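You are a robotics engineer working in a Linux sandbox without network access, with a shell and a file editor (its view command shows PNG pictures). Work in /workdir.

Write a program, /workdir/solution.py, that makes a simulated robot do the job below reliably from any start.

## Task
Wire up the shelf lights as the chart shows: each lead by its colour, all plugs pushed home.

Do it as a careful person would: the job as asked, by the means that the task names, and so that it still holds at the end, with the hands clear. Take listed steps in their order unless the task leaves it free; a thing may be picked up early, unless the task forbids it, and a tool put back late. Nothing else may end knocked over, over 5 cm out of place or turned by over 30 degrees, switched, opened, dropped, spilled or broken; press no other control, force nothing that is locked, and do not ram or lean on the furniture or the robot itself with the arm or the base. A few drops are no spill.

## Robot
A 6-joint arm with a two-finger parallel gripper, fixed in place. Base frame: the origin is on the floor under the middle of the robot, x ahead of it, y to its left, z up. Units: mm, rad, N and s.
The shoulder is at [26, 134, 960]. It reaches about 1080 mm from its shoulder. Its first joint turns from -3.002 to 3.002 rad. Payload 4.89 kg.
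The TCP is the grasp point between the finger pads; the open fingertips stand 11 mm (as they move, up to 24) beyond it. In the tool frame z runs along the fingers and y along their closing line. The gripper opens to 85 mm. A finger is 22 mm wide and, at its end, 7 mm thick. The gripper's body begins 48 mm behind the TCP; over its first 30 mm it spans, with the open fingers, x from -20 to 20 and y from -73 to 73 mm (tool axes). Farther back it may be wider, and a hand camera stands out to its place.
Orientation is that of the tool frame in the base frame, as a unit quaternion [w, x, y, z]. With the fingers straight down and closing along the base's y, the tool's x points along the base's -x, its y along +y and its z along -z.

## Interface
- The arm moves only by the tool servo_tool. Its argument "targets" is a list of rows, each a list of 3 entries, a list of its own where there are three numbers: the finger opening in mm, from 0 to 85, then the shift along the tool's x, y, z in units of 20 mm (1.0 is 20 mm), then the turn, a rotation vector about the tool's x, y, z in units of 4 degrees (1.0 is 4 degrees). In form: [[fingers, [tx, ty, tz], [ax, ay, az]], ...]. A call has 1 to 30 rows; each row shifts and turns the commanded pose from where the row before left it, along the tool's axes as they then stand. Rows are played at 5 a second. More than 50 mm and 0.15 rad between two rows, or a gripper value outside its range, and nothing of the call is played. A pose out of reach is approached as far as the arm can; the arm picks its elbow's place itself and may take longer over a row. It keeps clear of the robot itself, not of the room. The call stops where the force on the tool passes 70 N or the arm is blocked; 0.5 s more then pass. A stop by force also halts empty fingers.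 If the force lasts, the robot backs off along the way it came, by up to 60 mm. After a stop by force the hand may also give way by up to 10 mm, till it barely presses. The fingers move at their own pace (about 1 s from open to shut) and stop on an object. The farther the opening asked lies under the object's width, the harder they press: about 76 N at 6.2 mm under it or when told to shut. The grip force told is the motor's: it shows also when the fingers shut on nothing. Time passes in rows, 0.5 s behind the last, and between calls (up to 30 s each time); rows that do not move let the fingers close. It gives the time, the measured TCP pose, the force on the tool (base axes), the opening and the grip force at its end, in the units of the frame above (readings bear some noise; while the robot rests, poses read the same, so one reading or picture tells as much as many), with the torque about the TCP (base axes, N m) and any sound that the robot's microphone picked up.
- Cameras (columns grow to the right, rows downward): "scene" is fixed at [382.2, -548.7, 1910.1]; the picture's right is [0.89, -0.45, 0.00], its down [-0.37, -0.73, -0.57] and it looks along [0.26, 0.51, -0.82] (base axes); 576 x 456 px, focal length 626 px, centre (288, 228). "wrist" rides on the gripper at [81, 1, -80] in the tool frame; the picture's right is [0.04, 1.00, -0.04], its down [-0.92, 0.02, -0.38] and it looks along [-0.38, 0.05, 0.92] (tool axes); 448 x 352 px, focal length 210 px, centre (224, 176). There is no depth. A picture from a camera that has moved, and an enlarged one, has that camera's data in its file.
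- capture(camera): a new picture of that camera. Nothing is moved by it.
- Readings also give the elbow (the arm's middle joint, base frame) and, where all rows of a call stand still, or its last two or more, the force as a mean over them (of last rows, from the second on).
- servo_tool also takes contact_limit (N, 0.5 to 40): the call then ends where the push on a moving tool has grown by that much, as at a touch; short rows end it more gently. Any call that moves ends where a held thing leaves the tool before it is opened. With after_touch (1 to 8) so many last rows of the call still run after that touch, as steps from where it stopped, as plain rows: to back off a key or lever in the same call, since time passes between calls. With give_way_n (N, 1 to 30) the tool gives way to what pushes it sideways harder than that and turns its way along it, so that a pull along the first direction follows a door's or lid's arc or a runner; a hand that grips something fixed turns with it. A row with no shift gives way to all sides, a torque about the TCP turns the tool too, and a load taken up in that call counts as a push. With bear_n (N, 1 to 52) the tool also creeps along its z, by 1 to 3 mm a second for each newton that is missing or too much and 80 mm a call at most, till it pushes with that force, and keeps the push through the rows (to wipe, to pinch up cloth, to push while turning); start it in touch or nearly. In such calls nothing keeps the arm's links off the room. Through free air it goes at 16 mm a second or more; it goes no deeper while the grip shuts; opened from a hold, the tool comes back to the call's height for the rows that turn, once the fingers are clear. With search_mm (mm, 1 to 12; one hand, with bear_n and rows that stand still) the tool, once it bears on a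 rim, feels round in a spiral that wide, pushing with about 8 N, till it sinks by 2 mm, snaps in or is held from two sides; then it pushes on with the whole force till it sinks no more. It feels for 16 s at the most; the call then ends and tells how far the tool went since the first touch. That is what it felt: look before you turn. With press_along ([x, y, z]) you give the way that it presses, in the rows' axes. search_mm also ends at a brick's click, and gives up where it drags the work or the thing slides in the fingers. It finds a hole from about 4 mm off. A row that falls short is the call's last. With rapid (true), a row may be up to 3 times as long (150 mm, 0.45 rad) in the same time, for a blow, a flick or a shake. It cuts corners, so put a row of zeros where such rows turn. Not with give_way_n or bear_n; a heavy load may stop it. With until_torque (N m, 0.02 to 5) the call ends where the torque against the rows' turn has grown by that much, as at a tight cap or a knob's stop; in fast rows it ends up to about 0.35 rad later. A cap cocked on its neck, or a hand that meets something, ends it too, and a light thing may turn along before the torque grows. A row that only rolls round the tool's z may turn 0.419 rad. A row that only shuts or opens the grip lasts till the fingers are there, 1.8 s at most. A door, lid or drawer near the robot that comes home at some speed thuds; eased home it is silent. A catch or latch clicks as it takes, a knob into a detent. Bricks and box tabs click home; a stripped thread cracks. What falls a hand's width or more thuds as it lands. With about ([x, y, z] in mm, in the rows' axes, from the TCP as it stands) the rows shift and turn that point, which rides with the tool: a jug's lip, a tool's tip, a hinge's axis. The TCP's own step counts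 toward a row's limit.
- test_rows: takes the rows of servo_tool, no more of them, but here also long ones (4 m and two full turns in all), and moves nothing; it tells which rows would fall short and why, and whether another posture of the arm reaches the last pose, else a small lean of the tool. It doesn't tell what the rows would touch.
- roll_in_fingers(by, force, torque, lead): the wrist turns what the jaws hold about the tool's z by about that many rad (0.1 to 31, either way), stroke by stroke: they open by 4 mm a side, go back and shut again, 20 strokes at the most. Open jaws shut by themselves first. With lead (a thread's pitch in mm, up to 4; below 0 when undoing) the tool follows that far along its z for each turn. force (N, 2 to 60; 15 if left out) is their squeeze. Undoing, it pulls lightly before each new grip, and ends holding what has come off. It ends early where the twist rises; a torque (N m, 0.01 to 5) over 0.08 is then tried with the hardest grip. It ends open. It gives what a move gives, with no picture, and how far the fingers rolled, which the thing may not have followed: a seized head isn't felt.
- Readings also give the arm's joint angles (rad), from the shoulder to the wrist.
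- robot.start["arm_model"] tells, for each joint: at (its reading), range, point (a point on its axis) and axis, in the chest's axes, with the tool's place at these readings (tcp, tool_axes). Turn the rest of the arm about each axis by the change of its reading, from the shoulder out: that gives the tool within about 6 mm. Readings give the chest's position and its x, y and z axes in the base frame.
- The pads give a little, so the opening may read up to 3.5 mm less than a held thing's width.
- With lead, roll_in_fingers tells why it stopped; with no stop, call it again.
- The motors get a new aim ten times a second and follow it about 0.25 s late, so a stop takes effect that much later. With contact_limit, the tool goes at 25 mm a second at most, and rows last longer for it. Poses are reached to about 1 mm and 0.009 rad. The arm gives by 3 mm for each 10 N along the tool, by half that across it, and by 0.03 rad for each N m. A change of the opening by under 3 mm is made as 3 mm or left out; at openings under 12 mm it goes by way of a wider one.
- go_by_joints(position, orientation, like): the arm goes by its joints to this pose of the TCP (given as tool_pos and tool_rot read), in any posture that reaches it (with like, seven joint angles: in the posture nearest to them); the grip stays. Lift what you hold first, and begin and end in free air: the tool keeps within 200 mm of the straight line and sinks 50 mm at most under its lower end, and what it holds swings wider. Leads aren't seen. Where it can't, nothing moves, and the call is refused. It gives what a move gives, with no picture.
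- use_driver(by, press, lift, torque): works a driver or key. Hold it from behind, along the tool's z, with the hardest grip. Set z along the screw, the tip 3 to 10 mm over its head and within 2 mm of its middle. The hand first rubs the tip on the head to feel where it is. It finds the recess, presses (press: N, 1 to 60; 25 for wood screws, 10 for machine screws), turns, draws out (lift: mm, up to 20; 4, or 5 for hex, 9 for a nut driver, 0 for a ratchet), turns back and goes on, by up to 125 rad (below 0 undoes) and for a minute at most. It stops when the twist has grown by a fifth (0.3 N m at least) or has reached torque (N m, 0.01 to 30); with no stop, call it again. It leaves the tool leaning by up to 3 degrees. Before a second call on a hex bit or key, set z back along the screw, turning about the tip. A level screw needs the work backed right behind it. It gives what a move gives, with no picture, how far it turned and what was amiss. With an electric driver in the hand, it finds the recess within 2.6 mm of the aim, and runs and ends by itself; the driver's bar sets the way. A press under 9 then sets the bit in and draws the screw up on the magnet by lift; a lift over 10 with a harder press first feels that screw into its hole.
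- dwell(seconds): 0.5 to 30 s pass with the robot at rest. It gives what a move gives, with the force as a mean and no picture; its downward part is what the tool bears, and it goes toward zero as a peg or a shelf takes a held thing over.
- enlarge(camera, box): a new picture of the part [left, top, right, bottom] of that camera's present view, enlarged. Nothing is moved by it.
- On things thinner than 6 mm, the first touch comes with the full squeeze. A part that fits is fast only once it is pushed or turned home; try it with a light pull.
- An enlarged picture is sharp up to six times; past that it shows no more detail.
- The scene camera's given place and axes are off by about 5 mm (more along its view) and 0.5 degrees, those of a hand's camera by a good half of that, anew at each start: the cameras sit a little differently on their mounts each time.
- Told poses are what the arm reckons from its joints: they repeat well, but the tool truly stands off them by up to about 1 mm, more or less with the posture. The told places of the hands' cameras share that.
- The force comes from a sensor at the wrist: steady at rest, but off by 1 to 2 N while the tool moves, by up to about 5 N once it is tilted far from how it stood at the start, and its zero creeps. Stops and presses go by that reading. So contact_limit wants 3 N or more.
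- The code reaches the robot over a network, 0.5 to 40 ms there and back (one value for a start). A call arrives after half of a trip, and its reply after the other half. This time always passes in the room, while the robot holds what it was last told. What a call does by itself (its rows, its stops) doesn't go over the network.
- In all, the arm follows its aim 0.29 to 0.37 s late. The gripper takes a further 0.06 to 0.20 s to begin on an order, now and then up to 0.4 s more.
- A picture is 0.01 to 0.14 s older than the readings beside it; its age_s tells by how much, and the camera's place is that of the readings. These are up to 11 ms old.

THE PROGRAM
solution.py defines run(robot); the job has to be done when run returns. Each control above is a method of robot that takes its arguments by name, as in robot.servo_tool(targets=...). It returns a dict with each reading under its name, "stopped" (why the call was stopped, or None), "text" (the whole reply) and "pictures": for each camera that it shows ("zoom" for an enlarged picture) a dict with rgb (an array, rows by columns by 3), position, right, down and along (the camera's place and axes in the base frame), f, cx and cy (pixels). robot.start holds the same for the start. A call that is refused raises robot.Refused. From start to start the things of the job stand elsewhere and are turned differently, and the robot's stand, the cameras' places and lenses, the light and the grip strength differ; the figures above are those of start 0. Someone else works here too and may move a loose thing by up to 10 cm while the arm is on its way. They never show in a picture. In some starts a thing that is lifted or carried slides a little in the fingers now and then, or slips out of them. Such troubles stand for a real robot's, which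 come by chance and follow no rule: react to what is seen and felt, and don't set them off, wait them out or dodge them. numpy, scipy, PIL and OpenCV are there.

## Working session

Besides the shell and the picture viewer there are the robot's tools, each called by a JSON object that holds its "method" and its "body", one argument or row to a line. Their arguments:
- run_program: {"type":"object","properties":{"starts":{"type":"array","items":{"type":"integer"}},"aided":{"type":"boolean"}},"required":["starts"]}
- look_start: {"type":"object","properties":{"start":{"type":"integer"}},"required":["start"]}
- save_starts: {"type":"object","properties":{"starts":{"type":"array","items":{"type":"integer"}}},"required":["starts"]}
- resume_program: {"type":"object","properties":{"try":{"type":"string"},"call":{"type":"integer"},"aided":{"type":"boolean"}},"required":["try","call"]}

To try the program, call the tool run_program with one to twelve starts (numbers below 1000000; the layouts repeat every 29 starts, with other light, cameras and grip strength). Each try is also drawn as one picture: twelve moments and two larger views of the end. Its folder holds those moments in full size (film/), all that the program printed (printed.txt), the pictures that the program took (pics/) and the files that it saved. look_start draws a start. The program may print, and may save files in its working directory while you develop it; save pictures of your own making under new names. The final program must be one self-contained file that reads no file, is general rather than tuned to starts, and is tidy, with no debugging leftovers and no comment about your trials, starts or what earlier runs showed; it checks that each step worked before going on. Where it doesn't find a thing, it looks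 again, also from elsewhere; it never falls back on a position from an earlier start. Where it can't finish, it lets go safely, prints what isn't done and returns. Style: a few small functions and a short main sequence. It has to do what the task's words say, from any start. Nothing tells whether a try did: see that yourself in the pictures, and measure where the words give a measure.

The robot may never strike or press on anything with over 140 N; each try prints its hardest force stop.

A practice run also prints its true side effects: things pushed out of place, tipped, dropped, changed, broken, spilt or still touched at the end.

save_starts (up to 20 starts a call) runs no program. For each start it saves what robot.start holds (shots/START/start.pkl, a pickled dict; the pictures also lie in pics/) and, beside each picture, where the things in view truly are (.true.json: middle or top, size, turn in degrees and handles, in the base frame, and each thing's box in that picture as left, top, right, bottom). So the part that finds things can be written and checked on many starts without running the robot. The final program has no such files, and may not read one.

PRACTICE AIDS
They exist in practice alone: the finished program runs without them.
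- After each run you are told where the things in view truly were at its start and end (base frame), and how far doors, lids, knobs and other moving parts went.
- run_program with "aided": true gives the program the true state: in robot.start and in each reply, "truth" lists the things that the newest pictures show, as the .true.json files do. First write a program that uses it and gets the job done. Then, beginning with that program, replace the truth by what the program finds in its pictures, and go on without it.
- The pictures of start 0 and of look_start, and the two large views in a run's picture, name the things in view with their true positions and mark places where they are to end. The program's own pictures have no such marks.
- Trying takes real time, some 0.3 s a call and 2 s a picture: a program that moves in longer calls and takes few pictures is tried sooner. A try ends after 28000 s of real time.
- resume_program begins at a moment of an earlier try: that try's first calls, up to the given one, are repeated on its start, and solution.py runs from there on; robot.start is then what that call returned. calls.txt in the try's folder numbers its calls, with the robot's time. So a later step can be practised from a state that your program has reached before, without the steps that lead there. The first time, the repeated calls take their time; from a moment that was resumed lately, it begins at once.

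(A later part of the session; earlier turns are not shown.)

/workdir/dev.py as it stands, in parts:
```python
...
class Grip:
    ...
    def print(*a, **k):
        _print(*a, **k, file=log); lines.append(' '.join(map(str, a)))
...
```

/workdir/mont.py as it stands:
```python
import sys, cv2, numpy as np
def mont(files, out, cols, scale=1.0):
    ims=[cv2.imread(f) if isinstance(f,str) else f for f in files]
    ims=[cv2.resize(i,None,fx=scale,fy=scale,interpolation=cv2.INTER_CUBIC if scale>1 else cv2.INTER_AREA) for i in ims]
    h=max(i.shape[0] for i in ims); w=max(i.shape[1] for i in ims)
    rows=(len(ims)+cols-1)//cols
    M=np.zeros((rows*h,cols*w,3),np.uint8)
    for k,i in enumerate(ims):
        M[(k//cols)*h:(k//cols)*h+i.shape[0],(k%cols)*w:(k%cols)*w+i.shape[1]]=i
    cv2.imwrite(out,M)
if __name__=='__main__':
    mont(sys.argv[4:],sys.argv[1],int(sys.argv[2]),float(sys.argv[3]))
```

```bash
cd /workdir && ls runs/056_start320005 && ls runs/056_start320005/film && ls runs/056_start320005/pics | wc -l && cat runs/056_start320005/printed.txt | head; cat te.py | head -40; grep -n "snap" runs/056_start320005/calls.txt | head -30; head -5 runs/056_start320005/calls.txt
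```

```text
calls.txt
film
film.png
pics
printed.txt
solution.py
00_0s.png
01_35s.png
02_73s.png
03_125s.png
04_177s.png
05_246s.png
06_357s.png
07_494s.png
08_699s.png
09_819s.png
10_962s.png
11_1087s.png
290
The green lead did not stay in its socket; looking again.
All ten plugs are home.
from mp import *
from mont import mont
ims=[]
for R in sorted(glob.glob('runs/03[23]_*'))[::2]:
    b=bench(R,0)
    p=sorted(glob.glob(R+'/pics/*scene.png'))
    if not p: print('none',R); continue
    j=json.load(open(p[0][:-3]+'json')); j['rgb']=cv2.imread(p[0])
    v=S.view_of(j).in_frame(b.arm.origin,b.arm.frame)
    m=S.Map((-320,-400),(420,1100),0,3.0)
    im=v.sample(m.grid).copy()
    for y in (-250,880,915,940):
        im[::2,int((y+400)/3)]=(0,255,255)
    im[int((b.edge+320)/3),::2]=(0,255,0)
    ims.append(im[::-1,::-1].copy())
mont(ims,'v/a.png',3,1)
1 2.5 s servo_tool
2 2.5 s enlarge
3 2.5 s enlarge
4 5.2 s servo_tool
5 5.2 s enlarge
```

View /workdir/runs/056_start320005/film.png

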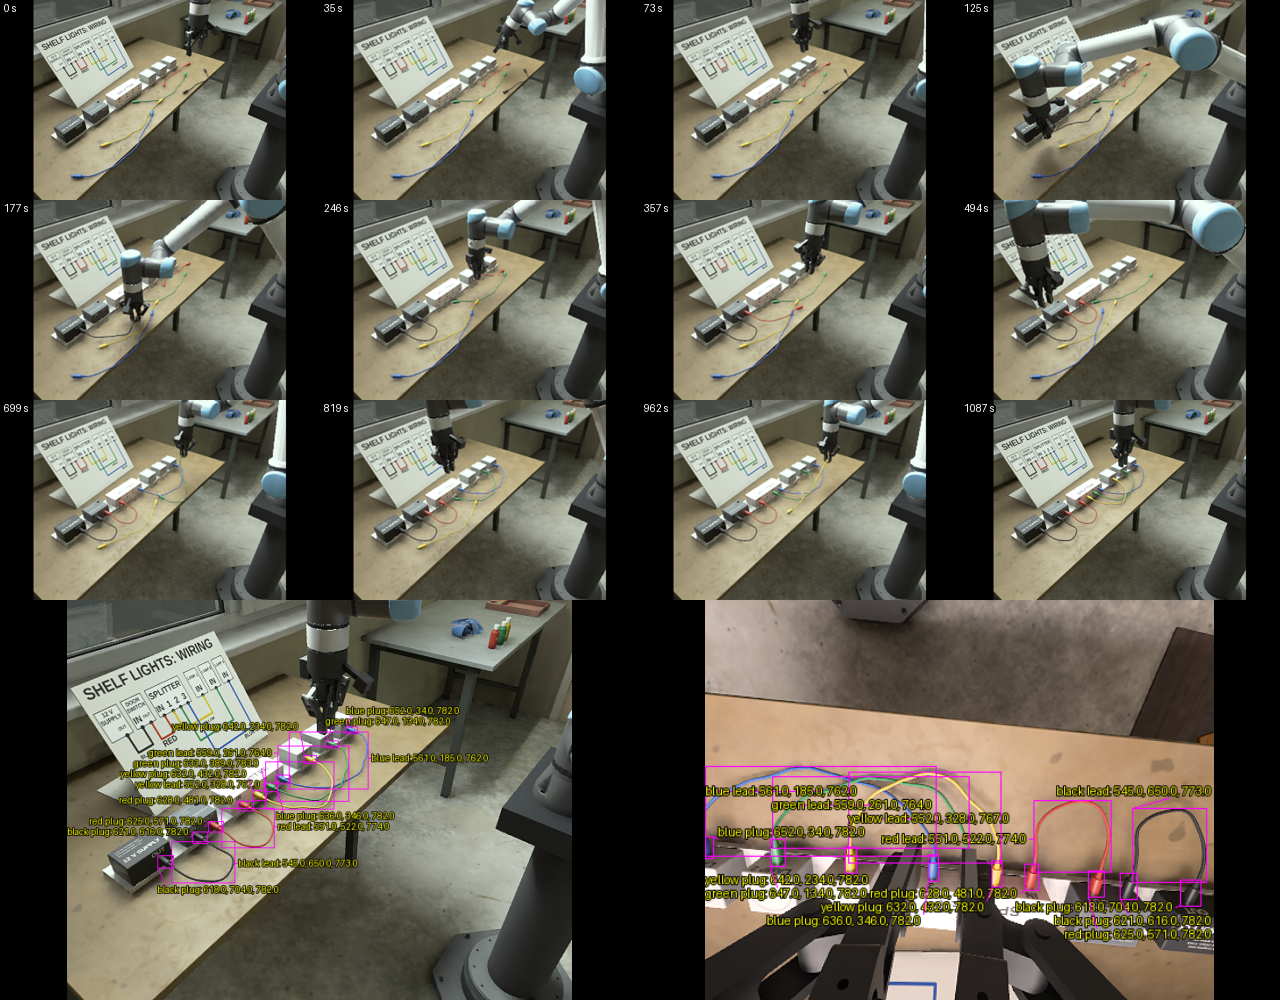

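```bash
cd /workdir && cat > chk.py <<'EOF'
import numpy as np,sys
D={
0:[(588,675,785),(602,589,785),(610,544,785),(624,457,785),(631,407,785),(638,364,785),(645,320,785),(662,211,785),(679,112,785),(694,14,785)],
1:[(878,569,765),(858,483,765),(848,439,765),(828,351,765),(817,304,765),(807,262,766),(798,220,765),(772,110,766),(750,13,765),(727,-85,765)],
2:[(850,470,775),(834,384,775),(826,339,774),(809,252,775),(800,203,775),(792,160,775),(783,117,775),(763,8,775),(745,-90,775),(726,-189,774)],
3:[(485,887,774),(504,800,774),(512,758,775),(532,668,774),(542,620,774),(551,579,774),(560,538,774),(583,426,774),(604,329,774),(626,231,774)],
4:[(703,750,779),(702,662,779),(702,618,779),(701,526,779),(701,478,779),(700,436,779),(700,393,779),(698,280,779),(698,180,779),(697,80,779)],
5:[(618,704,782),(621,616,782),(625,571,782),(628,481,782),(632,432,782),(633,389,783),(636,346,782),(642,234,782),(647,134,782),(652,34,782)],
6:[(506,820,772),(529,733,772),(540,692,772),(564,601,773),(576,556,772),(587,516,772),(598,476,772),(627,365,772),(653,268,772),(679,172,772)],
7:[(854,488,785),(835,402,785),(825,358,785),(806,269,785),(796,222,785),(786,180,786),(777,138,785),(753,28,785),(732,-69,785),(710,-167,785)],
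8:[(687,719,781),(695,632,781),(700,587,781),(708,499,780),(714,449,781),(718,406,781),(722,362,781),(733,251,781),(743,152,781),(753,52,781)],
9:[(701,699,779),(695,612,779),(692,566,779),(686,478,779),(682,428,779),(680,384,779),(677,340,779),(669,230,778),(661,130,779),(656,30,779)],
10:[(506,815,778),(524,727,778),(533,685,778),(550,593,779),(559,547,779),(567,506,778),(575,465,778),(597,353,778),(616,255,778),(635,157,778)],
11:[(684,763,784),(683,674,784),(683,630,784),(682,538,783),(682,490,784),(682,448,784),(682,405,784),(680,292,784),(681,192,784),(680,92,784)]}
np.set_printoptions(precision=1,suppress=True,linewidth=150)
for k,p in D.items():
    p=np.array(p,float); c=p-p.mean(0); u,s,vt=np.linalg.svd(c[:,:2]); n=vt[1]*np.sign(vt[1][0])
    print(k,c[:,:2]@n)
EOF
python3 chk.py; cat mont.py; ls runs/056_start320005/pics | grep png | tail -60 | tr '\n' ' '; awk '$2>690' runs/056_start320005/calls.txt | grep -n enlarge | tr '\n' ';'
```

```text
0 [-0.4 -0.2  0.6  0.7 -0.3 -0.1 -0.2 -0.6  0.6 -0.1]
1 [-0.  -0.2 -0.1  0.2  0.1 -0.2  0.4 -0.2  0.2 -0.2]
2 [-0.2  0.   0.5 -0.1  0.1  0.2 -0.7 -0.1  0.3 -0. ]
3 [ 0.1  0.4 -0.5  0.2 -0.1  0.1  0.3 -0.6 -0.4  0.6]
4 [-0.  -0.2  0.2  0.   0.5 -0.2  0.2 -0.7  0.2  0.1]
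5 [ 0.6 -0.9  0.8 -0.9  0.6 -0.7  0.1  0.3  0.1 -0. ]
6 [ 0.2 -0.   0.  -0.2 -0.3  0.1  0.4 -0.2 -0.1  0.2]
7 [ 0.1 -0.  -0.4  0.1  0.5 -0.3 -0.1  0.   0.3 -0.2]
8 [ 0.3 -0.4  0.2 -0.6  0.5  0.2 -0.2 -0.2  0.   0.1]
9 [-0.  -0.1  0.1  0.1 -0.5  0.5  0.5  0.  -1.2  0.7]
10 [-0.7  0.1  0.9 -0.1 -0.  -0.  -0.   0.1 -0.  -0.2]
11 [ 0.3 -0.2  0.1 -0.4 -0.1  0.1  0.4 -1.   0.6  0.1]
import sys, cv2, numpy as np
def mont(files, out, cols, scale=1.0):
    ims=[cv2.imread(f) if isinstance(f,str) else f for f in files]
    ims=[cv2.resize(i,None,fx=scale,fy=scale,interpolation=cv2.INTER_CUBIC if scale>1 else cv2.INTER_AREA) for i in ims]
    h=max(i.shape[0] for i in ims); w=max(i.shape[1] for i in ims)
    rows=(len(ims)+cols-1)//cols
    M=np.zeros((rows*h,cols*w,3),np.uint8)
    for k,i in enumerate(ims):
        M[(k//cols)*h:(k//cols)*h+i.shape[0],(k%cols)*w:(k%cols)*w+i.shape[1]]=i
    cv2.imwrite(out,M)
if __name__=='__main__':
    mont(sys.argv[4:],sys.argv[1],int(sys.argv[2]),float(sys.argv[3]))
280_zoom.png 282_zoom.png 284_zoom.png 296_zoom.png 298_zoom.png 300_zoom.png 303_zoom.png 306_zoom.png 327_zoom.png 331_zoom.png 333_zoom.png 335_zoom.png 337_zoom.png 340_zoom.png 356_zoom.png 361_zoom.png 363_zoom.png 365_zoom.png 367_zoom.png 369_zoom.png 393_zoom.png 397_zoom.png 400_zoom.png 402_zoom.png 404_zoom.png 407_zoom.png 431_zoom.png 440_zoom.png 443_zoom.png 445_zoom.png 447_zoom.png 450_zoom.png 467_zoom.png 471_zoom.png 473_zoom.png 475_zoom.png 477_zoom.png 480_zoom.png 493_zoom.png 495_zoom.png 497_zoom.png 499_zoom.png 502_zoom.png 521_zoom.png 525_zoom.png 527_zoom.png 529_zoom.png 531_zoom.png 535_zoom.png 550_zoom.png 555_zoom.png 559_zoom.png 561_zoom.png 565_zoom.png 567_zoom.png 570_zoom.png 572_zoom.png 576_zoom.png 580_zoom.png 584_zoom.png 12:345 727.8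 s enlarge;16:349 734.4 s enlarge;18:351 736.7 s enlarge;20:353 739.1 s enlarge;22:355 741.7 s enlarge;25:358 746.8 s enlarge;48:381 796.2 s enlarge;57:390 816.5 s enlarge;59:392 819.1 s enlarge;61:394 821.5 s enlarge;63:396 823.9 s enlarge;66:399 829.4 s enlarge;82:415 866.8 s enlarge;86:419 874.0 s enlarge;88:421 876.6 s enlarge;90:423 878.9 s enlarge;92:425 881.3 s enlarge;95:428 889.3 s enlarge;107:440 919.4 s enlarge;109:442 922.0 s enlarge;111:444 924.3 s enlarge;113:446 926.7 s enlarge;116:449 933.3 s enlarge;134:467 994.1 s enlarge;138:471 1001.1 s enlarge;140:473 1003.5 s enlarge;142:475 1005.9 s enlarge;144:477 1008.4 s enlarge;147:480 1013.7 s enlarge;162:495 1049.7 s enlarge;167:500 1055.2 s enlarge;171:504 1059.0 s enlarge;173:506 1060.5 s enlarge;177:510 1064.4 s enlarge;179:512 1065.9 s enlarge;181:514 1067.4 s enlarge;183:516 1068.9 s enlarge;187:520 1072.7 s enlarge;191:524 1076.5 s enlarge;195:528 1080.3 s enlarge;
```

```bash
cd /workdir && P=runs/056_start320005/pics; python3 mont.py v/a.png 4 0.9 $P/407_zoom.png $P/431_zoom.png $P/443_zoom.png $P/445_zoom.png $P/450_zoom.png $P/467_zoom.png $P/565_zoom.png $P/567_zoom.png $P/570_zoom.png $P/572_zoom.png $P/576_zoom.png $P/580_zoom.png; sed -n 358,392p runs/056_start320005/calls.txt | tr '\n' ';'
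```

```text
358 746.8 s enlarge;359 748.7 s servo_tool;360 751.6 s servo_tool;361 754.7 s servo_tool;362 756.4 s servo_tool;363 758.2 s servo_tool;364 760.4 s servo_tool;365 761.9 s servo_tool;366 766.5 s servo_tool;367 768.6 s servo_tool;368 769.9 s servo_tool;369 775.0 s servo_tool;370 776.6 s servo_tool;371 777.9 s servo_tool;372 779.1 s servo_tool;373 780.4 s servo_tool;374 781.7 s servo_tool;375 782.9 s servo_tool;376 784.2 s servo_tool;377 785.7 s servo_tool;378 787.5 s servo_tool;379 792.4 s servo_tool;380 796.2 s servo_tool;381 796.2 s enlarge;382 800.3 s servo_tool;383 803.6 s servo_tool;384 805.2 s servo_tool;385 806.9 s servo_tool;386 811.7 s servo_tool;387 812.6 s servo_tool;388 813.6 s servo_tool;389 816.5 s servo_tool;390 816.5 s enlarge;391 819.1 s servo_tool;392 819.1 s enlarge;
```

View /workdir/v/a.png

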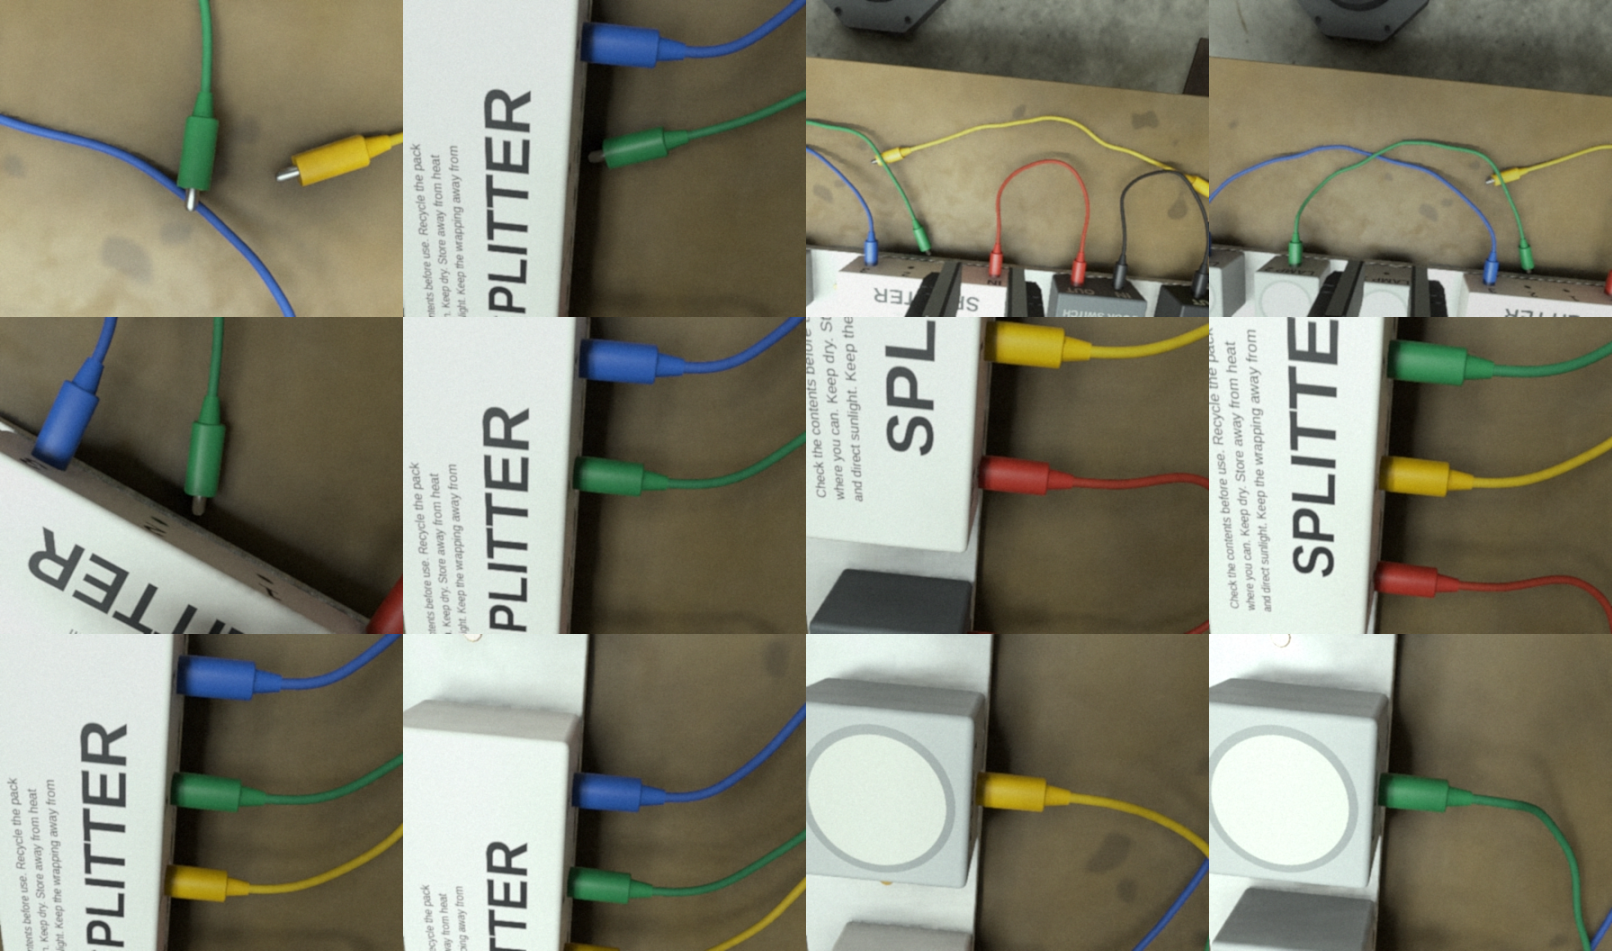

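```bash
cd /workdir && python3 mont.py v/a.png 4 0.9 $(ls runs/056_start320009/pics/*zoom.png | tail -4) $(ls runs/056_start320011/pics/*zoom.png | tail -4)
```

```text
(no output)
```

View /workdir/v/a.png

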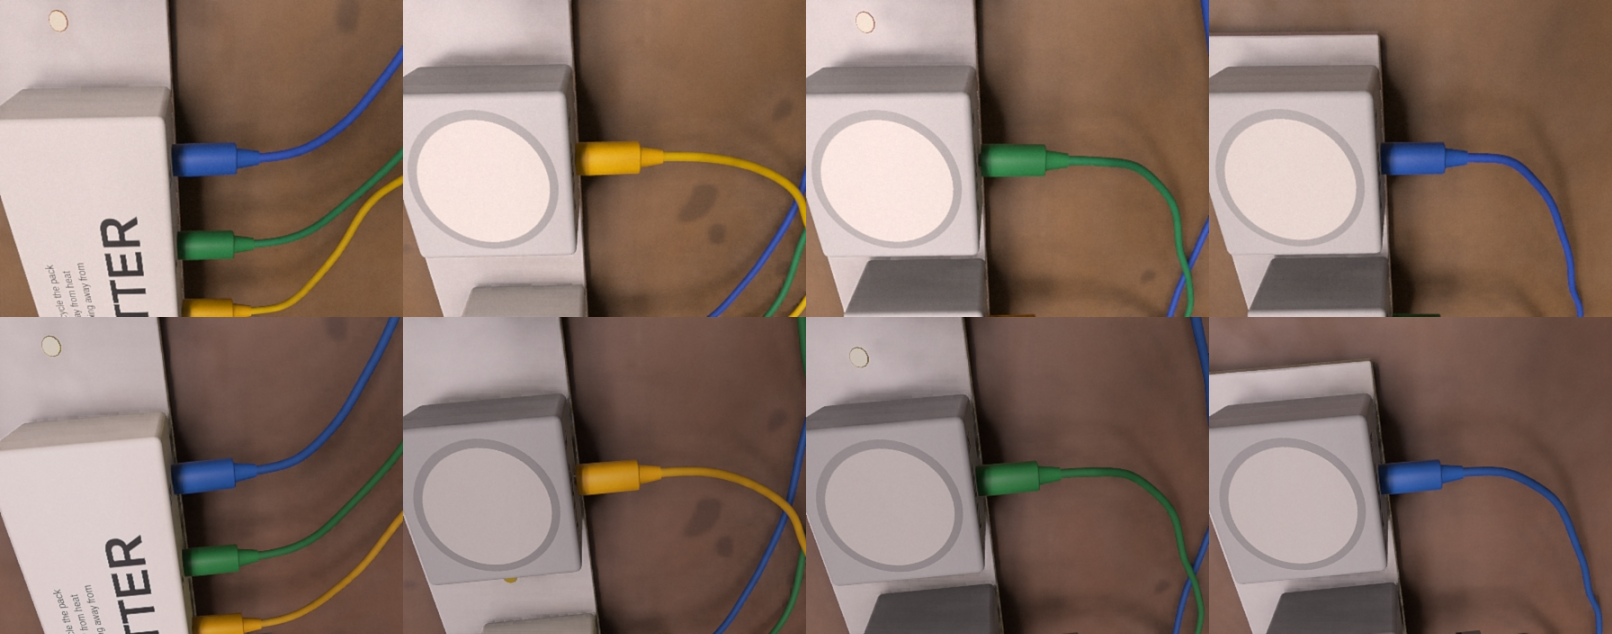

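```bash
cd /workdir && cmp solution.py final_v11.py && cmp solution.py runs/056_start320005/solution.py && echo same && ls runs | tail -3
```

```text
same
056_start320009
056_start320010
056_start320011
```

{"method": "run_program", "body": {
  "starts": [320012,320013,320014,320015,320016,320017,320018,320019,320020,320021,320022,320023]
}}

```text
start 320012: the program ran to its end; ended at 1076 s after 528 calls; force stops 0; side effects: none; picture: runs/057_start320012/film.png
truly, at the start (base frame, mm): black lead middle [617.0, -98.0, 748.0]; black plug middle [651.0, 37.0, 751.0], turned -11.0 degrees; black plug middle [589.0, -233.0, 751.0], turned 175.0 degrees; red lead middle [689.0, -68.0, 748.0]; red plug middle [706.0, 67.0, 751.0], turned 159.0 degrees; red plug middle [701.0, -201.0, 751.0], turned -10.0 degrees; yellow lead middle [856.0, 354.0, 747.0]; yellow plug middle [832.0, 524.0, 751.0], turned 30.0 degrees; yellow plug middle [809.0, 185.0, 751.0], turned 158.0 degrees; green lead middle [719.0, 194.0, 747.0]; green plug middle [768.0, 388.0, 751.0], turned -4.0 degrees; green plug middle [669.0, 0.0, 751.0], turned 155.0 degrees; blue lead middle [721.0, 292.0, 747.0]; blue plug middle [741.0, 512.0, 751.0], turned 3.0 degrees; blue plug middle [680.0, 76.0, 751.0], turned -4.0 degrees
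truly, at the end (base frame, mm): black lead middle [811.0, 431.0, 768.0]; black plug middle [894.0, 462.0, 779.0], turned 76.0 degrees; black plug middle [876.0, 374.0, 779.0], turned -123.0 degrees; red lead middle [783.0, 295.0, 768.0]; red plug middle [866.0, 332.0, 779.0], turned 5.0 degrees; red plug middle [846.0, 240.0, 779.0], turned -93.0 degrees; yellow lead middle [733.0, 118.0, 763.0]; yellow plug middle [835.0, 195.0, 779.0], turned -110.0 degrees; yellow plug middle [793.0, 2.0, 779.0], turned -149.0 degrees; green lead middle [719.0, 48.0, 760.0]; green plug middle [827.0, 154.0, 779.0], turned -107.0 degrees; green plug middle [770.0, -96.0, 779.0], turned -138.0 degrees; blue lead middle [705.0, -22.0, 760.0]; blue plug middle [818.0, 114.0, 779.0], turned -99.0 degrees; blue plug middle [749.0, -193.0, 779.0], turned -149.0 degrees; wiring chart middle [1088.0, 163.0, 885.0], turned -110.0 degrees
All ten plugs are home.

start 320013: the program ran to its end; ended at 930 s after 467 calls; force stops 0; side effects: none; picture: runs/057_start320013/film.png
truly, at the start (base frame, mm): black lead middle [585.0, -97.0, 739.0]; black plug middle [591.0, 34.0, 742.0], turned 149.0 degrees; black plug middle [639.0, -223.0, 742.0], turned 36.0 degrees; red lead middle [750.0, -91.0, 739.0]; red plug middle [703.0, 33.0, 742.0], turned -145.0 degrees; red plug middle [718.0, -218.0, 742.0], turned -40.0 degrees; yellow lead middle [789.0, 329.0, 739.0]; yellow plug middle [717.0, 479.0, 742.0], turned -137.0 degrees; yellow plug middle [759.0, 161.0, 742.0], turned -24.0 degrees; green lead middle [675.0, 89.0, 739.0]; green plug middle [715.0, 286.0, 742.0], turned -2.0 degrees; green plug middle [634.0, -107.0, 742.0], turned 157.0 degrees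; blue lead middle [678.0, 404.0, 739.0]; blue plug middle [731.0, 615.0, 742.0], turned -27.0 degrees; blue plug middle [616.0, 197.0, 742.0], turned 157.0 degrees
truly, at the end (base frame, mm): black lead middle [757.0, 484.0, 762.0]; black plug middle [836.0, 521.0, 771.0], turned 83.0 degrees; black plug middle [825.0, 432.0, 771.0], turned -97.0 degrees; red lead middle [740.0, 346.0, 759.0]; red plug middle [820.0, 389.0, 771.0], turned 54.0 degrees; red plug middle [808.0, 297.0, 771.0], turned -100.0 degrees; yellow lead middle [707.0, 160.0, 753.0]; yellow plug middle [802.0, 250.0, 771.0], turned -97.0 degrees; yellow plug middle [778.0, 53.0, 771.0], turned 57.0 degrees; green lead middle [700.0, 93.0, 752.0]; green plug middle [797.0, 208.0, 771.0], turned -91.0 degrees; green plug middle [765.0, -46.0, 771.0], turned -115.0 degrees; blue lead middle [693.0, 22.0, 751.0]; blue plug middle [792.0, 167.0, 771.0], turned 80.0 degrees; blue plug middle [753.0, -145.0, 771.0], turned -104.0 degrees
The green lead could not be gripped; looking again.
The green lead could not be gripped; looking again.
All ten plugs are home.

start 320014: the program ran to its end; ended at 1017 s after 521 calls; force stops 0; side effects: none; picture: runs/057_start320014/film.png
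truly, at the start (base frame, mm): black lead middle [602.0, -45.0, 749.0]; black plug middle [656.0, 84.0, 752.0], turned 154.0 degrees; black plug middle [573.0, -177.0, 752.0], turned 9.0 degrees; red lead middle [593.0, 87.0, 749.0]; red plug middle [659.0, 199.0, 752.0], turned 120.0 degrees; red plug middle [581.0, -52.0, 752.0], turned 3.0 degrees; yellow lead middle [605.0, 453.0, 748.0]; yellow plug middle [658.0, 615.0, 752.0], turned 131.0 degrees; yellow plug middle [653.0, 295.0, 752.0], turned -146.0 degrees; green lead middle [562.0, 228.0, 750.0]; green plug middle [532.0, 415.0, 752.0], turned -4.0 degrees; green plug middle [524.0, 71.0, 752.0], turned -117.0 degrees; blue lead middle [577.0, 432.0, 748.0]; blue plug middle [609.0, 642.0, 752.0], turned 180.0 degrees; blue plug middle [525.0, 227.0, 752.0], turned -72.0 degrees
truly, at the end (base frame, mm): black lead middle [620.0, 590.0, 773.0]; black plug middle [698.0, 632.0, 781.0], turned 119.0 degrees; black plug middle [692.0, 544.0, 781.0], turned -89.0 degrees; red lead middle [611.0, 458.0, 772.0]; red plug middle [689.0, 500.0, 781.0], turned 49.0 degrees; red plug middle [683.0, 409.0, 781.0], turned -86.0 degrees; yellow lead middle [589.0, 266.0, 766.0]; yellow plug middle [680.0, 361.0, 781.0], turned -102.0 degrees; yellow plug middle [667.0, 163.0, 781.0], turned -104.0 degrees; green lead middle [586.0, 198.0, 763.0]; green plug middle [677.0, 318.0, 781.0], turned -117.0 degrees; green plug middle [661.0, 63.0, 781.0], turned 110.0 degrees; blue lead middle [584.0, 126.0, 762.0]; blue plug middle [675.0, 275.0, 781.0], turned -98.0 degrees; blue plug middle [654.0, -36.0, 781.0], turned 14.0 degrees; wiring chart middle [935.0, 250.0, 883.0], turned -86.0 degrees
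All ten plugs are home.

start 320015: the program ran to its end; ended at 1058 s after 531 calls; force stops 0; side effects: none; picture: runs/057_start320015/film.png
truly, at the start (base frame, mm): black lead middle [644.0, -41.0, 747.0]; black plug middle [663.0, 98.0, 750.0], turned 165.0 degrees; black plug middle [615.0, -179.0, 750.0], turned -9.0 degrees; red lead middle [737.0, -3.0, 749.0]; red plug middle [794.0, 123.0, 751.0], turned -109.0 degrees; red plug middle [732.0, -140.0, 750.0], turned -171.0 degrees; yellow lead middle [781.0, 397.0, 747.0]; yellow plug middle [773.0, 572.0, 750.0], turned -164.0 degrees; yellow plug middle [759.0, 218.0, 750.0], turned 46.0 degrees; green lead middle [707.0, 179.0, 747.0]; green plug middle [711.0, 367.0, 750.0], turned 164.0 degrees; green plug middle [783.0, 0.0, 750.0], turned 28.0 degrees; blue lead middle [694.0, 492.0, 747.0]; blue plug middle [658.0, 709.0, 750.0], turned 8.0 degrees; blue plug middle [677.0, 290.0, 751.0], turned 135.0 degrees
truly, at the end (base frame, mm): black lead middle [754.0, 532.0, 771.0]; black plug middle [833.0, 574.0, 779.0], turned 86.0 degrees; black plug middle [826.0, 485.0, 779.0], turned -84.0 degrees; red lead middle [744.0, 397.0, 771.0]; red plug middle [823.0, 441.0, 779.0], turned -76.0 degrees; red plug middle [816.0, 349.0, 779.0], turned -94.0 degrees; yellow lead middle [721.0, 208.0, 764.0]; yellow plug middle [813.0, 302.0, 779.0], turned -95.0 degrees; yellow plug middle [798.0, 104.0, 779.0], turned 83.0 degrees; green lead middle [718.0, 141.0, 760.0]; green plug middle [810.0, 259.0, 779.0], turned -98.0 degrees; green plug middle [791.0, 4.0, 779.0], turned 126.0 degrees; blue lead middle [712.0, 65.0, 761.0]; blue plug middle [805.0, 217.0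, 779.0], turned -88.0 degrees; blue plug middle [783.0, -95.0, 779.0], turned -158.0 degrees; wiring chart middle [1062.0, 144.0, 878.0], turned -85.0 degrees
The red lead could not be gripped; looking again.
All ten plugs are home.

start 320016: the program ran to its end; ended at 1104 s after 533 calls; force stops 0; side effects: none; picture: runs/057_start320016/film.png
truly, at the start (base frame, mm): black lead middle [672.0, -82.0, 737.0]; black plug middle [658.0, 58.0, 740.0], turned 150.0 degrees; black plug middle [692.0, -220.0, 740.0], turned 23.0 degrees; red lead middle [743.0, -8.0, 741.0]; red plug middle [798.0, 115.0, 741.0], turned -138.0 degrees; red plug middle [779.0, -96.0, 741.0], turned -2.0 degrees; yellow lead middle [692.0, 429.0, 737.0]; yellow plug middle [723.0, 596.0, 740.0], turned -27.0 degrees; yellow plug middle [735.0, 258.0, 740.0], turned 18.0 degrees; green lead middle [763.0, 69.0, 737.0]; green plug middle [785.0, 269.0, 740.0], turned 2.0 degrees; green plug middle [741.0, -131.0, 740.0], turned 0.0 degrees; blue lead middle [745.0, 345.0, 737.0]; blue plug middle [776.0, 554.0, 740.0], turned -26.0 degrees; blue plug middle [705.0, 143.0, 740.0], turned -38.0 degrees
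truly, at the end (base frame, mm): black lead middle [771.0, 495.0, 761.0]; black plug middle [850.0, 534.0, 769.0], turned 84.0 degrees; black plug middle [842.0, 445.0, 770.0], turned 27.0 degrees; red lead middle [760.0, 358.0, 759.0]; red plug middle [837.0, 401.0, 769.0], turned 13.0 degrees; red plug middle [831.0, 310.0, 769.0], turned -93.0 degrees; yellow lead middle [733.0, 170.0, 753.0]; yellow plug middle [826.0, 262.0, 769.0], turned -94.0 degrees; yellow plug middle [809.0, 65.0, 769.0], turned 110.0 degrees; green lead middle [730.0, 105.0, 750.0]; green plug middle [823.0, 220.0, 769.0], turned 76.0 degrees; green plug middle [798.0, -35.0, 769.0], turned -111.0 degrees; blue lead middle [724.0, 33.0, 749.0]; blue plug middle [819.0, 177.0, 769.0], turned 55.0 degrees; blue plug middle [790.0, -134.0, 769.0], turned 147.0 degrees; wiring chart middle [1059.0, 118.0, 865.0], turned -88.0 degrees
All ten plugs are home.

start 320017: the program ran to its end; ended at 1160 s after 560 calls; force stops 0; side effects: none; picture: runs/057_start320017/film.png
truly, at the start (base frame, mm): black lead middle [708.0, 91.0, 743.0]; black plug middle [708.0, 232.0, 746.0], turned -109.0 degrees; black plug middle [716.0, -50.0, 745.0], turned 8.0 degrees; red lead middle [653.0, 215.0, 742.0]; red plug middle [654.0, 354.0, 745.0], turned 178.0 degrees; red plug middle [670.0, 79.0, 745.0], turned -8.0 degrees; yellow lead middle [553.0, 577.0, 742.0]; yellow plug middle [558.0, 736.0, 745.0], turned -131.0 degrees; yellow plug middle [540.0, 404.0, 745.0], turned 25.0 degrees; green lead middle [636.0, 336.0, 742.0]; green plug middle [549.0, 517.0, 745.0], turned 41.0 degrees; green plug middle [723.0, 155.0, 745.0], turned 34.0 degrees; blue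 lead middle [526.0, 441.0, 742.0]; blue plug middle [485.0, 650.0, 745.0], turned -7.0 degrees; blue plug middle [582.0, 244.0, 745.0], turned -21.0 degrees
truly, at the end (base frame, mm): black lead middle [541.0, 694.0, 771.0]; black plug middle [607.0, 748.0, 774.0], turned -82.0 degrees; black plug middle [627.0, 661.0, 774.0], turned 103.0 degrees; red lead middle [578.0, 548.0, 763.0]; red plug middle [637.0, 618.0, 774.0], turned 99.0 degrees; red plug middle [657.0, 528.0, 774.0], turned 113.0 degrees; yellow lead middle [608.0, 370.0, 757.0]; yellow plug middle [668.0, 482.0, 774.0], turned -72.0 degrees; yellow plug middle [713.0, 289.0, 774.0], turned 132.0 degrees; green lead middle [629.0, 291.0, 757.0]; green plug middle [678.0, 441.0, 774.0], turned -77.0 degrees; green plug middle [735.0, 191.0, 774.0], turned -93.0 degrees; blue lead middle [643.0, 234.0, 754.0]; blue plug middle [687.0, 400.0, 774.0], turned -74.0 degrees; blue plug middle [757.0, 94.0, 774.0], turned 104.0 degrees
All ten plugs are home.

start 320018: the program ran to its end; ended at 1014 s after 511 calls; force stops 0; side effects: none; picture: runs/057_start320018/film.png
truly, at the start (base frame, mm): black lead middle [518.0, 50.0, 745.0]; black plug middle [493.0, 186.0, 748.0], turned -178.0 degrees; black plug middle [560.0, -76.0, 748.0], turned 0.0 degrees; red lead middle [605.0, 41.0, 745.0]; red plug middle [649.0, 167.0, 748.0], turned -33.0 degrees; red plug middle [648.0, -78.0, 748.0], turned -145.0 degrees; yellow lead middle [526.0, 501.0, 745.0]; yellow plug middle [532.0, 679.0, 748.0], turned 160.0 degrees; yellow plug middle [571.0, 330.0, 748.0], turned -166.0 degrees; green lead middle [599.0, 264.0, 745.0]; green plug middle [583.0, 449.0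, 749.0], turned -134.0 degrees; green plug middle [538.0, 94.0, 748.0], turned -37.0 degrees; blue lead middle [454.0, 438.0, 744.0]; blue plug middle [480.0, 640.0, 748.0], turned -2.0 degrees; blue plug middle [539.0, 261.0, 748.0], turned -146.0 degrees
truly, at the end (base frame, mm): black lead middle [538.0, 645.0, 768.0]; black plug middle [603.0, 710.0, 777.0], turned 177.0 degrees; black plug middle [615.0, 622.0, 777.0], turned 97.0 degrees; red lead middle [551.0, 520.0, 769.0]; red plug middle [620.0, 578.0, 777.0], turned -75.0 degrees; red plug middle [632.0, 487.0, 777.0], turned -83.0 degrees; yellow lead middle [567.0, 329.0, 762.0]; yellow plug middle [638.0, 439.0, 777.0], turned -92.0 degrees; yellow plug middle [663.0, 243.0, 777.0], turned -132.0 degrees; green lead middle [580.0, 261.0, 759.0]; green plug middle [643.0, 397.0, 778.0], turned -143.0 degrees; green plug middle [675.0, 143.0, 777.0], turned 27.0 degrees; blue lead middle [588.0, 188.0, 758.0]; blue plug middle [648.0, 355.0, 777.0], turned -78.0 degrees; blue plug middle [688.0, 44.0, 777.0], turned -100.0 degrees; wiring chart middle [906.0, 471.0, 867.0], turned -67.0 degrees
All ten plugs are home.

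start 320019: the program ran to its end; ended at 1244 s after 596 calls; force stops 0; side effects: none; picture: runs/057_start320019/film.png
truly, at the start (base frame, mm): black lead middle [530.0, 40.0, 747.0]; black plug middle [511.0, 170.0, 750.0], turned 7.0 degrees; black plug middle [483.0, -83.0, 750.0], turned 136.0 degrees; red lead middle [632.0, 205.0, 747.0]; red plug middle [640.0, 337.0, 750.0], turned 18.0 degrees; red plug middle [590.0, 79.0, 750.0], turned -178.0 degrees; yellow lead middle [633.0, 618.0, 748.0]; yellow plug middle [587.0, 793.0, 750.0], turned 22.0 degrees; yellow plug middle [665.0, 439.0, 750.0], turned -179.0 degrees; green lead middle [562.0, 334.0, 746.0]; green plug middle [555.0, 513.0, 750.0], turned -27.0 degrees; green plug middle [561.0, 155.0, 750.0], turned 155.0 degrees; blue lead middle [632.0, 464.0, 746.0]; blue plug middle [662.0, 676.0, 750.0], turned -172.0 degrees; blue plug middle [619.0, 247.0, 750.0], turned 2.0 degrees
truly, at the end (base frame, mm): black lead middle [592.0, 690.0, 765.0]; black plug middle [668.0, 736.0, 779.0], turned 85.0 degrees; black plug middle [666.0, 648.0, 779.0], turned 89.0 degrees; red lead middle [586.0, 558.0, 780.0]; red plug middle [665.0, 603.0, 779.0], turned -92.0 degrees; red plug middle [662.0, 514.0, 778.0], turned -91.0 degrees; yellow lead middle [573.0, 366.0, 764.0]; yellow plug middle [661.0, 465.0, 779.0], turned -92.0 degrees; yellow plug middle [655.0, 266.0, 779.0], turned 110.0 degrees; green lead middle [572.0, 297.0, 760.0]; green plug middle [659.0, 421.0, 779.0], turned -66.0 degrees; green plug middle [652.0, 166.0, 779.0], turned -151.0 degrees; blue lead middle [572.0, 226.0, 759.0]; blue plug middle [658.0, 378.0, 779.0], turned -37.0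 degrees; blue plug middle [649.0, 66.0, 779.0], turned 95.0 degrees; wiring chart middle [896.0, 419.0, 886.0], turned -92.0 degrees
The red lead could not be gripped; looking again.
All ten plugs are home.

start 320020: the program ran to its end; ended at 1040 s after 539 calls; force stops 0; side effects: none; picture: runs/057_start320020/film.png
truly, at the start (base frame, mm): black lead middle [560.0, -9.0, 741.0]; black plug middle [557.0, 131.0, 744.0], turned 15.0 degrees; black plug middle [559.0, -149.0, 744.0], turned 6.0 degrees; red lead middle [638.0, 127.0, 741.0]; red plug middle [678.0, 260.0, 744.0], turned -20.0 degrees; red plug middle [638.0, -9.0, 744.0], turned -175.0 degrees; yellow lead middle [615.0, 529.0, 740.0]; yellow plug middle [650.0, 685.0, 744.0], turned -51.0 degrees; yellow plug middle [665.0, 361.0, 744.0], turned -171.0 degrees; green lead middle [588.0, 246.0, 742.0]; green plug middle [618.0, 444.0, 744.0], turned -5.0 degrees; green plug middle [536.0, 56.0, 745.0], turned -100.0 degrees; blue lead middle [568.0, 470.0, 740.0]; blue plug middle [577.0, 690.0, 744.0], turned 3.0 degrees; blue plug middle [531.0, 255.0, 744.0], turned 170.0 degrees
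truly, at the end (base frame, mm): black lead middle [632.0, 588.0, 763.0]; black plug middle [705.0, 639.0, 772.0], turned 18.0 degrees; black plug middle [708.0, 548.0, 772.0], turned -89.0 degrees; red lead middle [636.0, 453.0, 764.0]; red plug middle [710.0, 506.0, 772.0], turned -43.0 degrees; red plug middle [712.0, 411.0, 772.0], turned -87.0 degrees; yellow lead middle [635.0, 260.0, 756.0]; yellow plug middle [714.0, 365.0, 772.0], turned -88.0 degrees; yellow plug middle [721.0, 167.0, 772.0], turned -109.0 degrees; green lead middle [637.0, 196.0, 754.0]; green plug middle [715.0, 324.0, 772.0], turned -92.0 degrees; green plug middle [724.0, 68.0, 772.0], turned -113.0 degrees; blue lead middle [642.0, 125.0, 753.0]; blue plug middle [716.0, 283.0, 772.0], turned -89.0 degrees; blue plug middle [728.0, -33.0, 772.0], turned -145.0 degrees; wiring chart middle [979.0, 371.0, 860.0], turned -92.0 degrees
All ten plugs are home.

start 320021: the program ran to its end; ended at 1339 s after 628 calls; force stops 0; side effects: none; picture: runs/057_start320021/film.png
truly, at the start (base frame, mm): black lead middle [697.0, -108.0, 738.0]; black plug middle [730.0, 15.0, 739.0], turned 176.0 degrees; black plug middle [592.0, -185.0, 740.0], turned -128.0 degrees; red lead middle [705.0, -81.0, 738.0]; red plug middle [755.0, 49.0, 739.0], turned -16.0 degrees; red plug middle [657.0, -206.0, 739.0], turned -172.0 degrees; yellow lead middle [810.0, 315.0, 736.0]; yellow plug middle [850.0, 488.0, 739.0], turned -19.0 degrees; yellow plug middle [759.0, 142.0, 739.0], turned 157.0 degrees; green lead middle [707.0, 218.0, 736.0]; green plug middle [694.0, 409.0, 739.0], turned 25.0 degrees; green plug middle [619.0, 67.0, 739.0], turned -44.0 degrees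; blue lead middle [758.0, 419.0, 737.0]; blue plug middle [783.0, 611.0, 739.0], turned 33.0 degrees; blue plug middle [658.0, 232.0, 739.0], turned 176.0 degrees
truly, at the end (base frame, mm): black lead middle [818.0, 508.0, 756.0]; black plug middle [903.0, 536.0, 768.0], turned 74.0 degrees; black plug middle [880.0, 450.0, 768.0], turned -107.0 degrees; red lead middle [789.0, 389.0, 753.0]; red plug middle [846.0, 319.0, 768.0], turned 52.0 degrees; red plug middle [869.0, 407.0, 768.0], turned -125.0 degrees; yellow lead middle [727.0, 191.0, 751.0]; yellow plug middle [833.0, 272.0, 768.0], turned -117.0 degrees; yellow plug middle [782.0, 81.0, 768.0], turned -63.0 degrees; green lead middle [711.0, 132.0, 750.0]; green plug middle [822.0, 231.0, 768.0], turned -74.0 degrees; green plug middle [757.0, -16.0, 768.0], turned -136.0 degrees; blue lead middle [693.0, 62.0, 749.0]; blue plug middle [812.0, 190.0, 768.0], turned -103.0 degrees; blue plug middle [731.0, -113.0, 768.0], turned -141.0 degrees
All ten plugs are home.

start 320022: the program ran to its end; ended at 1396 s after 689 calls; force stops 0; side effects: none; picture: runs/057_start320022/film.png
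truly, at the start (base frame, mm): black lead middle [748.0, -123.0, 735.0]; black plug middle [677.0, -17.0, 738.0], turned -129.0 degrees; black plug middle [736.0, -253.0, 738.0], turned -27.0 degrees; red lead middle [799.0, -138.0, 735.0]; red plug middle [769.0, -2.0, 738.0], turned 11.0 degrees; red plug middle [863.0, -257.0, 738.0], turned -142.0 degrees; yellow lead middle [792.0, 426.0, 735.0]; yellow plug middle [816.0, 598.0, 738.0], turned 1.0 degrees; yellow plug middle [826.0, 268.0, 739.0], turned -25.0 degrees; green lead middle [760.0, 285.0, 738.0]; green plug middle [734.0, 472.0, 739.0], turned -78.0 degrees; green plug middle [709.0, 95.0, 738.0], turned -14.0 degrees; blue lead middle [808.0, 318.0, 735.0]; blue plug middle [837.0, 532.0, 738.0], turned -17.0 degrees; blue plug middle [822.0, 100.0, 738.0], turned -3.0 degrees
truly, at the end (base frame, mm): black lead middle [809.0, 489.0, 757.0]; black plug middle [888.0, 530.0, 766.0], turned 81.0 degrees; black plug middle [877.0, 440.0, 767.0], turned -97.0 degrees; red lead middle [790.0, 356.0, 758.0]; red plug middle [870.0, 398.0, 766.0], turned -66.0 degrees; red plug middle [858.0, 304.0, 767.0], turned -95.0 degrees; yellow lead middle [756.0, 168.0, 751.0]; yellow plug middle [852.0, 258.0, 767.0], turned -99.0 degrees; yellow plug middle [826.0, 62.0, 767.0], turned 63.0 degrees; green lead middle [748.0, 100.0, 748.0]; green plug middle [847.0, 217.0, 766.0], turned 74.0 degrees; green plug middle [812.0, -37.0, 766.0], turned 130.0 degrees; blue lead middle [742.0, 30.0, 747.0]; blue plug middle [841.0, 177.0, 766.0], turned 44.0 degrees; blue plug middle [799.0, -136.0, 766.0], turned 82.0 degrees; wiring chart middle [1111.0, 211.0, 859.0], turned -94.0 degrees
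The green lead could not be gripped; looking again.
All ten plugs are home.

start 320023: the program ran to its end; ended at 1076 s after 531 calls; force stops 0; side effects: none; picture: runs/057_start320023/film.png
truly, at the start (base frame, mm): black lead middle [522.0, 37.0, 750.0]; black plug middle [513.0, 169.0, 754.0], turned 173.0 degrees; black plug middle [584.0, -69.0, 753.0], turned 17.0 degrees; red lead middle [645.0, 206.0, 752.0]; red plug middle [558.0, 308.0, 754.0], turned 39.0 degrees; red plug middle [658.0, 76.0, 753.0], turned -16.0 degrees; yellow lead middle [536.0, 581.0, 750.0]; yellow plug middle [554.0, 760.0, 753.0], turned 160.0 degrees; yellow plug middle [542.0, 402.0, 753.0], turned 5.0 degrees; green lead middle [616.0, 276.0, 750.0]; green plug middle [623.0, 464.0, 753.0], turned -18.0 degrees; green plug middle [576.0, 106.0, 753.0], turned 126.0 degrees; blue lead middle [467.0, 543.0, 750.0]; blue plug middle [444.0, 763.0, 753.0], turned 11.0 degrees; blue plug middle [494.0, 323.0, 753.0], turned 179.0 degrees
truly, at the end (base frame, mm): black lead middle [518.0, 645.0, 772.0]; black plug middle [580.0, 713.0, 783.0], turned 102.0 degrees; black plug middle [595.0, 627.0, 783.0], turned 93.0 degrees; red lead middle [537.0, 519.0, 773.0]; red plug middle [602.0, 583.0, 783.0], turned -76.0 degrees; red plug middle [617.0, 494.0, 783.0], turned -61.0 degrees; yellow lead middle [559.0, 333.0, 767.0]; yellow plug middle [626.0, 446.0, 783.0], turned -83.0 degrees; yellow plug middle [660.0, 250.0, 783.0], turned -167.0 degrees; green lead middle [572.0, 265.0, 764.0]; green plug middle [633.0, 403.0, 783.0], turned -106.0 degrees; green plug middle [677.0, 152.0, 783.0], turned -89.0 degrees; blue lead middle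 [585.0, 192.0, 764.0]; blue plug middle [641.0, 360.0, 783.0], turned -78.0 degrees; blue plug middle [694.0, 53.0, 782.0], turned 144.0 degrees
All ten plugs are home.
```

```bash
cd /workdir && cat > chk2.py <<'EOF'
import numpy as np
D={
12:[(894,462),(876,374),(866,332),(846,240),(835,195),(827,154),(818,114),(793,2),(770,-96),(749,-193)],
13:[(836,521),(825,432),(820,389),(808,297),(802,250),(797,208),(792,167),(778,53),(765,-46),(753,-145)],
14:[(698,632),(692,544),(689,500),(683,409),(680,361),(677,318),(675,275),(667,163),(661,63),(654,-36)],
15:[(833,574),(826,485),(823,441),(816,349),(813,302),(810,259),(805,217),(798,104),(791,4),(783,-95)],
16:[(850,534),(842,445),(837,401),(831,310),(826,262),(823,220),(819,177),(809,65),(798,-35),(790,-134)],
17:[(607,748),(627,661),(637,618),(657,528),(668,482),(678,441),(687,400),(713,289),(735,191),(757,94)],
18:[(603,710),(615,622),(620,578),(632,487),(638,439),(643,397),(648,355),(663,243),(675,143),(688,44)],
19:[(668,736),(666,648),(665,603),(662,514),(661,465),(659,421),(658,378),(655,266),(652,166),(649,66)],
20:[(705,639),(708,548),(710,506),(712,411),(714,365),(715,324),(716,283),(721,167),(724,68),(728,-33)],
21:[(903,536),(880,450),(869,407),(846,319),(833,272),(822,231),(812,190),(782,81),(757,-16),(731,-113)],
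22:[(888,530),(877,440),(870,398),(858,304),(852,258),(847,217),(841,177),(826,62),(812,-37),(799,-136)],
23:[(580,713),(595,627),(602,583),(617,494),(626,446),(633,403),(641,360),(660,250),(677,152),(694,53)]}
np.set_printoptions(precision=1,suppress=True,linewidth=150)
for k,p in D.items():
    p=np.array(p,float); c=p-p.mean(0); u,s,vt=np.linalg.svd(c); n=vt[1]*np.sign(vt[1][0])
    print(k,c@n, np.abs((p-p[-1])@vt[0]).round())
EOF
python3 chk2.py; python3 mont.py v/a.png 4 0.9 $(ls runs/057_start320015/pics/*zoom.png | tail -6 | head -4) $(ls runs/057_start320016/pics/*zoom.png | tail -9 | head -2) $(ls runs/057_start320016/pics/*zoom.png | tail -3 | head -2)
```

```text
12 [-1.   0.6 -0.   0.4 -0.5  0.6  0.5  0.4 -0.7 -0.2] [671. 581. 538. 444. 397. 356. 315. 200.  99.   0.]
13 [-0.1 -0.   0.4 -0.1 -0.3 -0.   0.1  0.3 -0.3  0.1] [671. 581. 538. 445. 398. 356. 314. 200. 100.   0.]
14 [ 0.2 -0.  -0.2 -0.2 -0.1 -0.3  0.5 -0.2  0.4 -0.2] [669. 581. 537. 446. 398. 355. 312. 199.  99.   0.]
15 [ 0.2 -0.2  0.1 -0.1  0.4  0.6 -1.3  0.1  0.5 -0.2] [671. 582. 537. 445. 398. 355. 313. 200.  99.   0.]
16 [-0.2 -0.3 -1.3  0.8  0.1  0.9  0.8  0.8 -1.2 -0.4] [671. 581. 537. 446. 398. 356. 312. 200.  99.   0.]
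17 [-0.  -0.   0.1 -0.6 -0.1  0.4  0.   0.5 -0.  -0.3] [671. 582. 538. 445. 398. 356. 314. 200.  99.   0.]
18 [-0.4  0.4 -0.1  0.3  0.2 -0.1 -0.4  0.3 -0.3  0.1] [671. 583. 538. 447. 398. 356. 314. 201. 100.   0.]
19 [-0.4  0.1  0.4 -0.   0.4 -0.3 -0.1  0.1  0.  -0.1] [670. 582. 537. 448. 399. 355. 312. 200. 100.   0.]
20 [ 0.2  0.1  0.7 -0.5 -0.  -0.4 -0.8  0.3 -0.1  0.5] [672. 581. 539. 444. 398. 357. 316. 200. 101.   0.]
21 [-0.1 -0.3  0.1  0.4 -0.1 -0.2  0.6 -0.5  0.2 -0.1] [671. 582. 538. 447. 398. 356. 314. 201. 100.   0.]
22 [-0.4  0.7 -0.7 -0.1  0.1  0.6 -0.1  0.3 -0.4 -0.1] [672. 581. 539. 444. 398. 356. 316. 200. 100.   0.]
23 [ 0.3  0.4 -0.2 -0.6  0.1 -0.4  0.2  0.1  0.2  0. ] [670. 582. 538. 448. 399. 355. 312. 200. 100.   0.]
```

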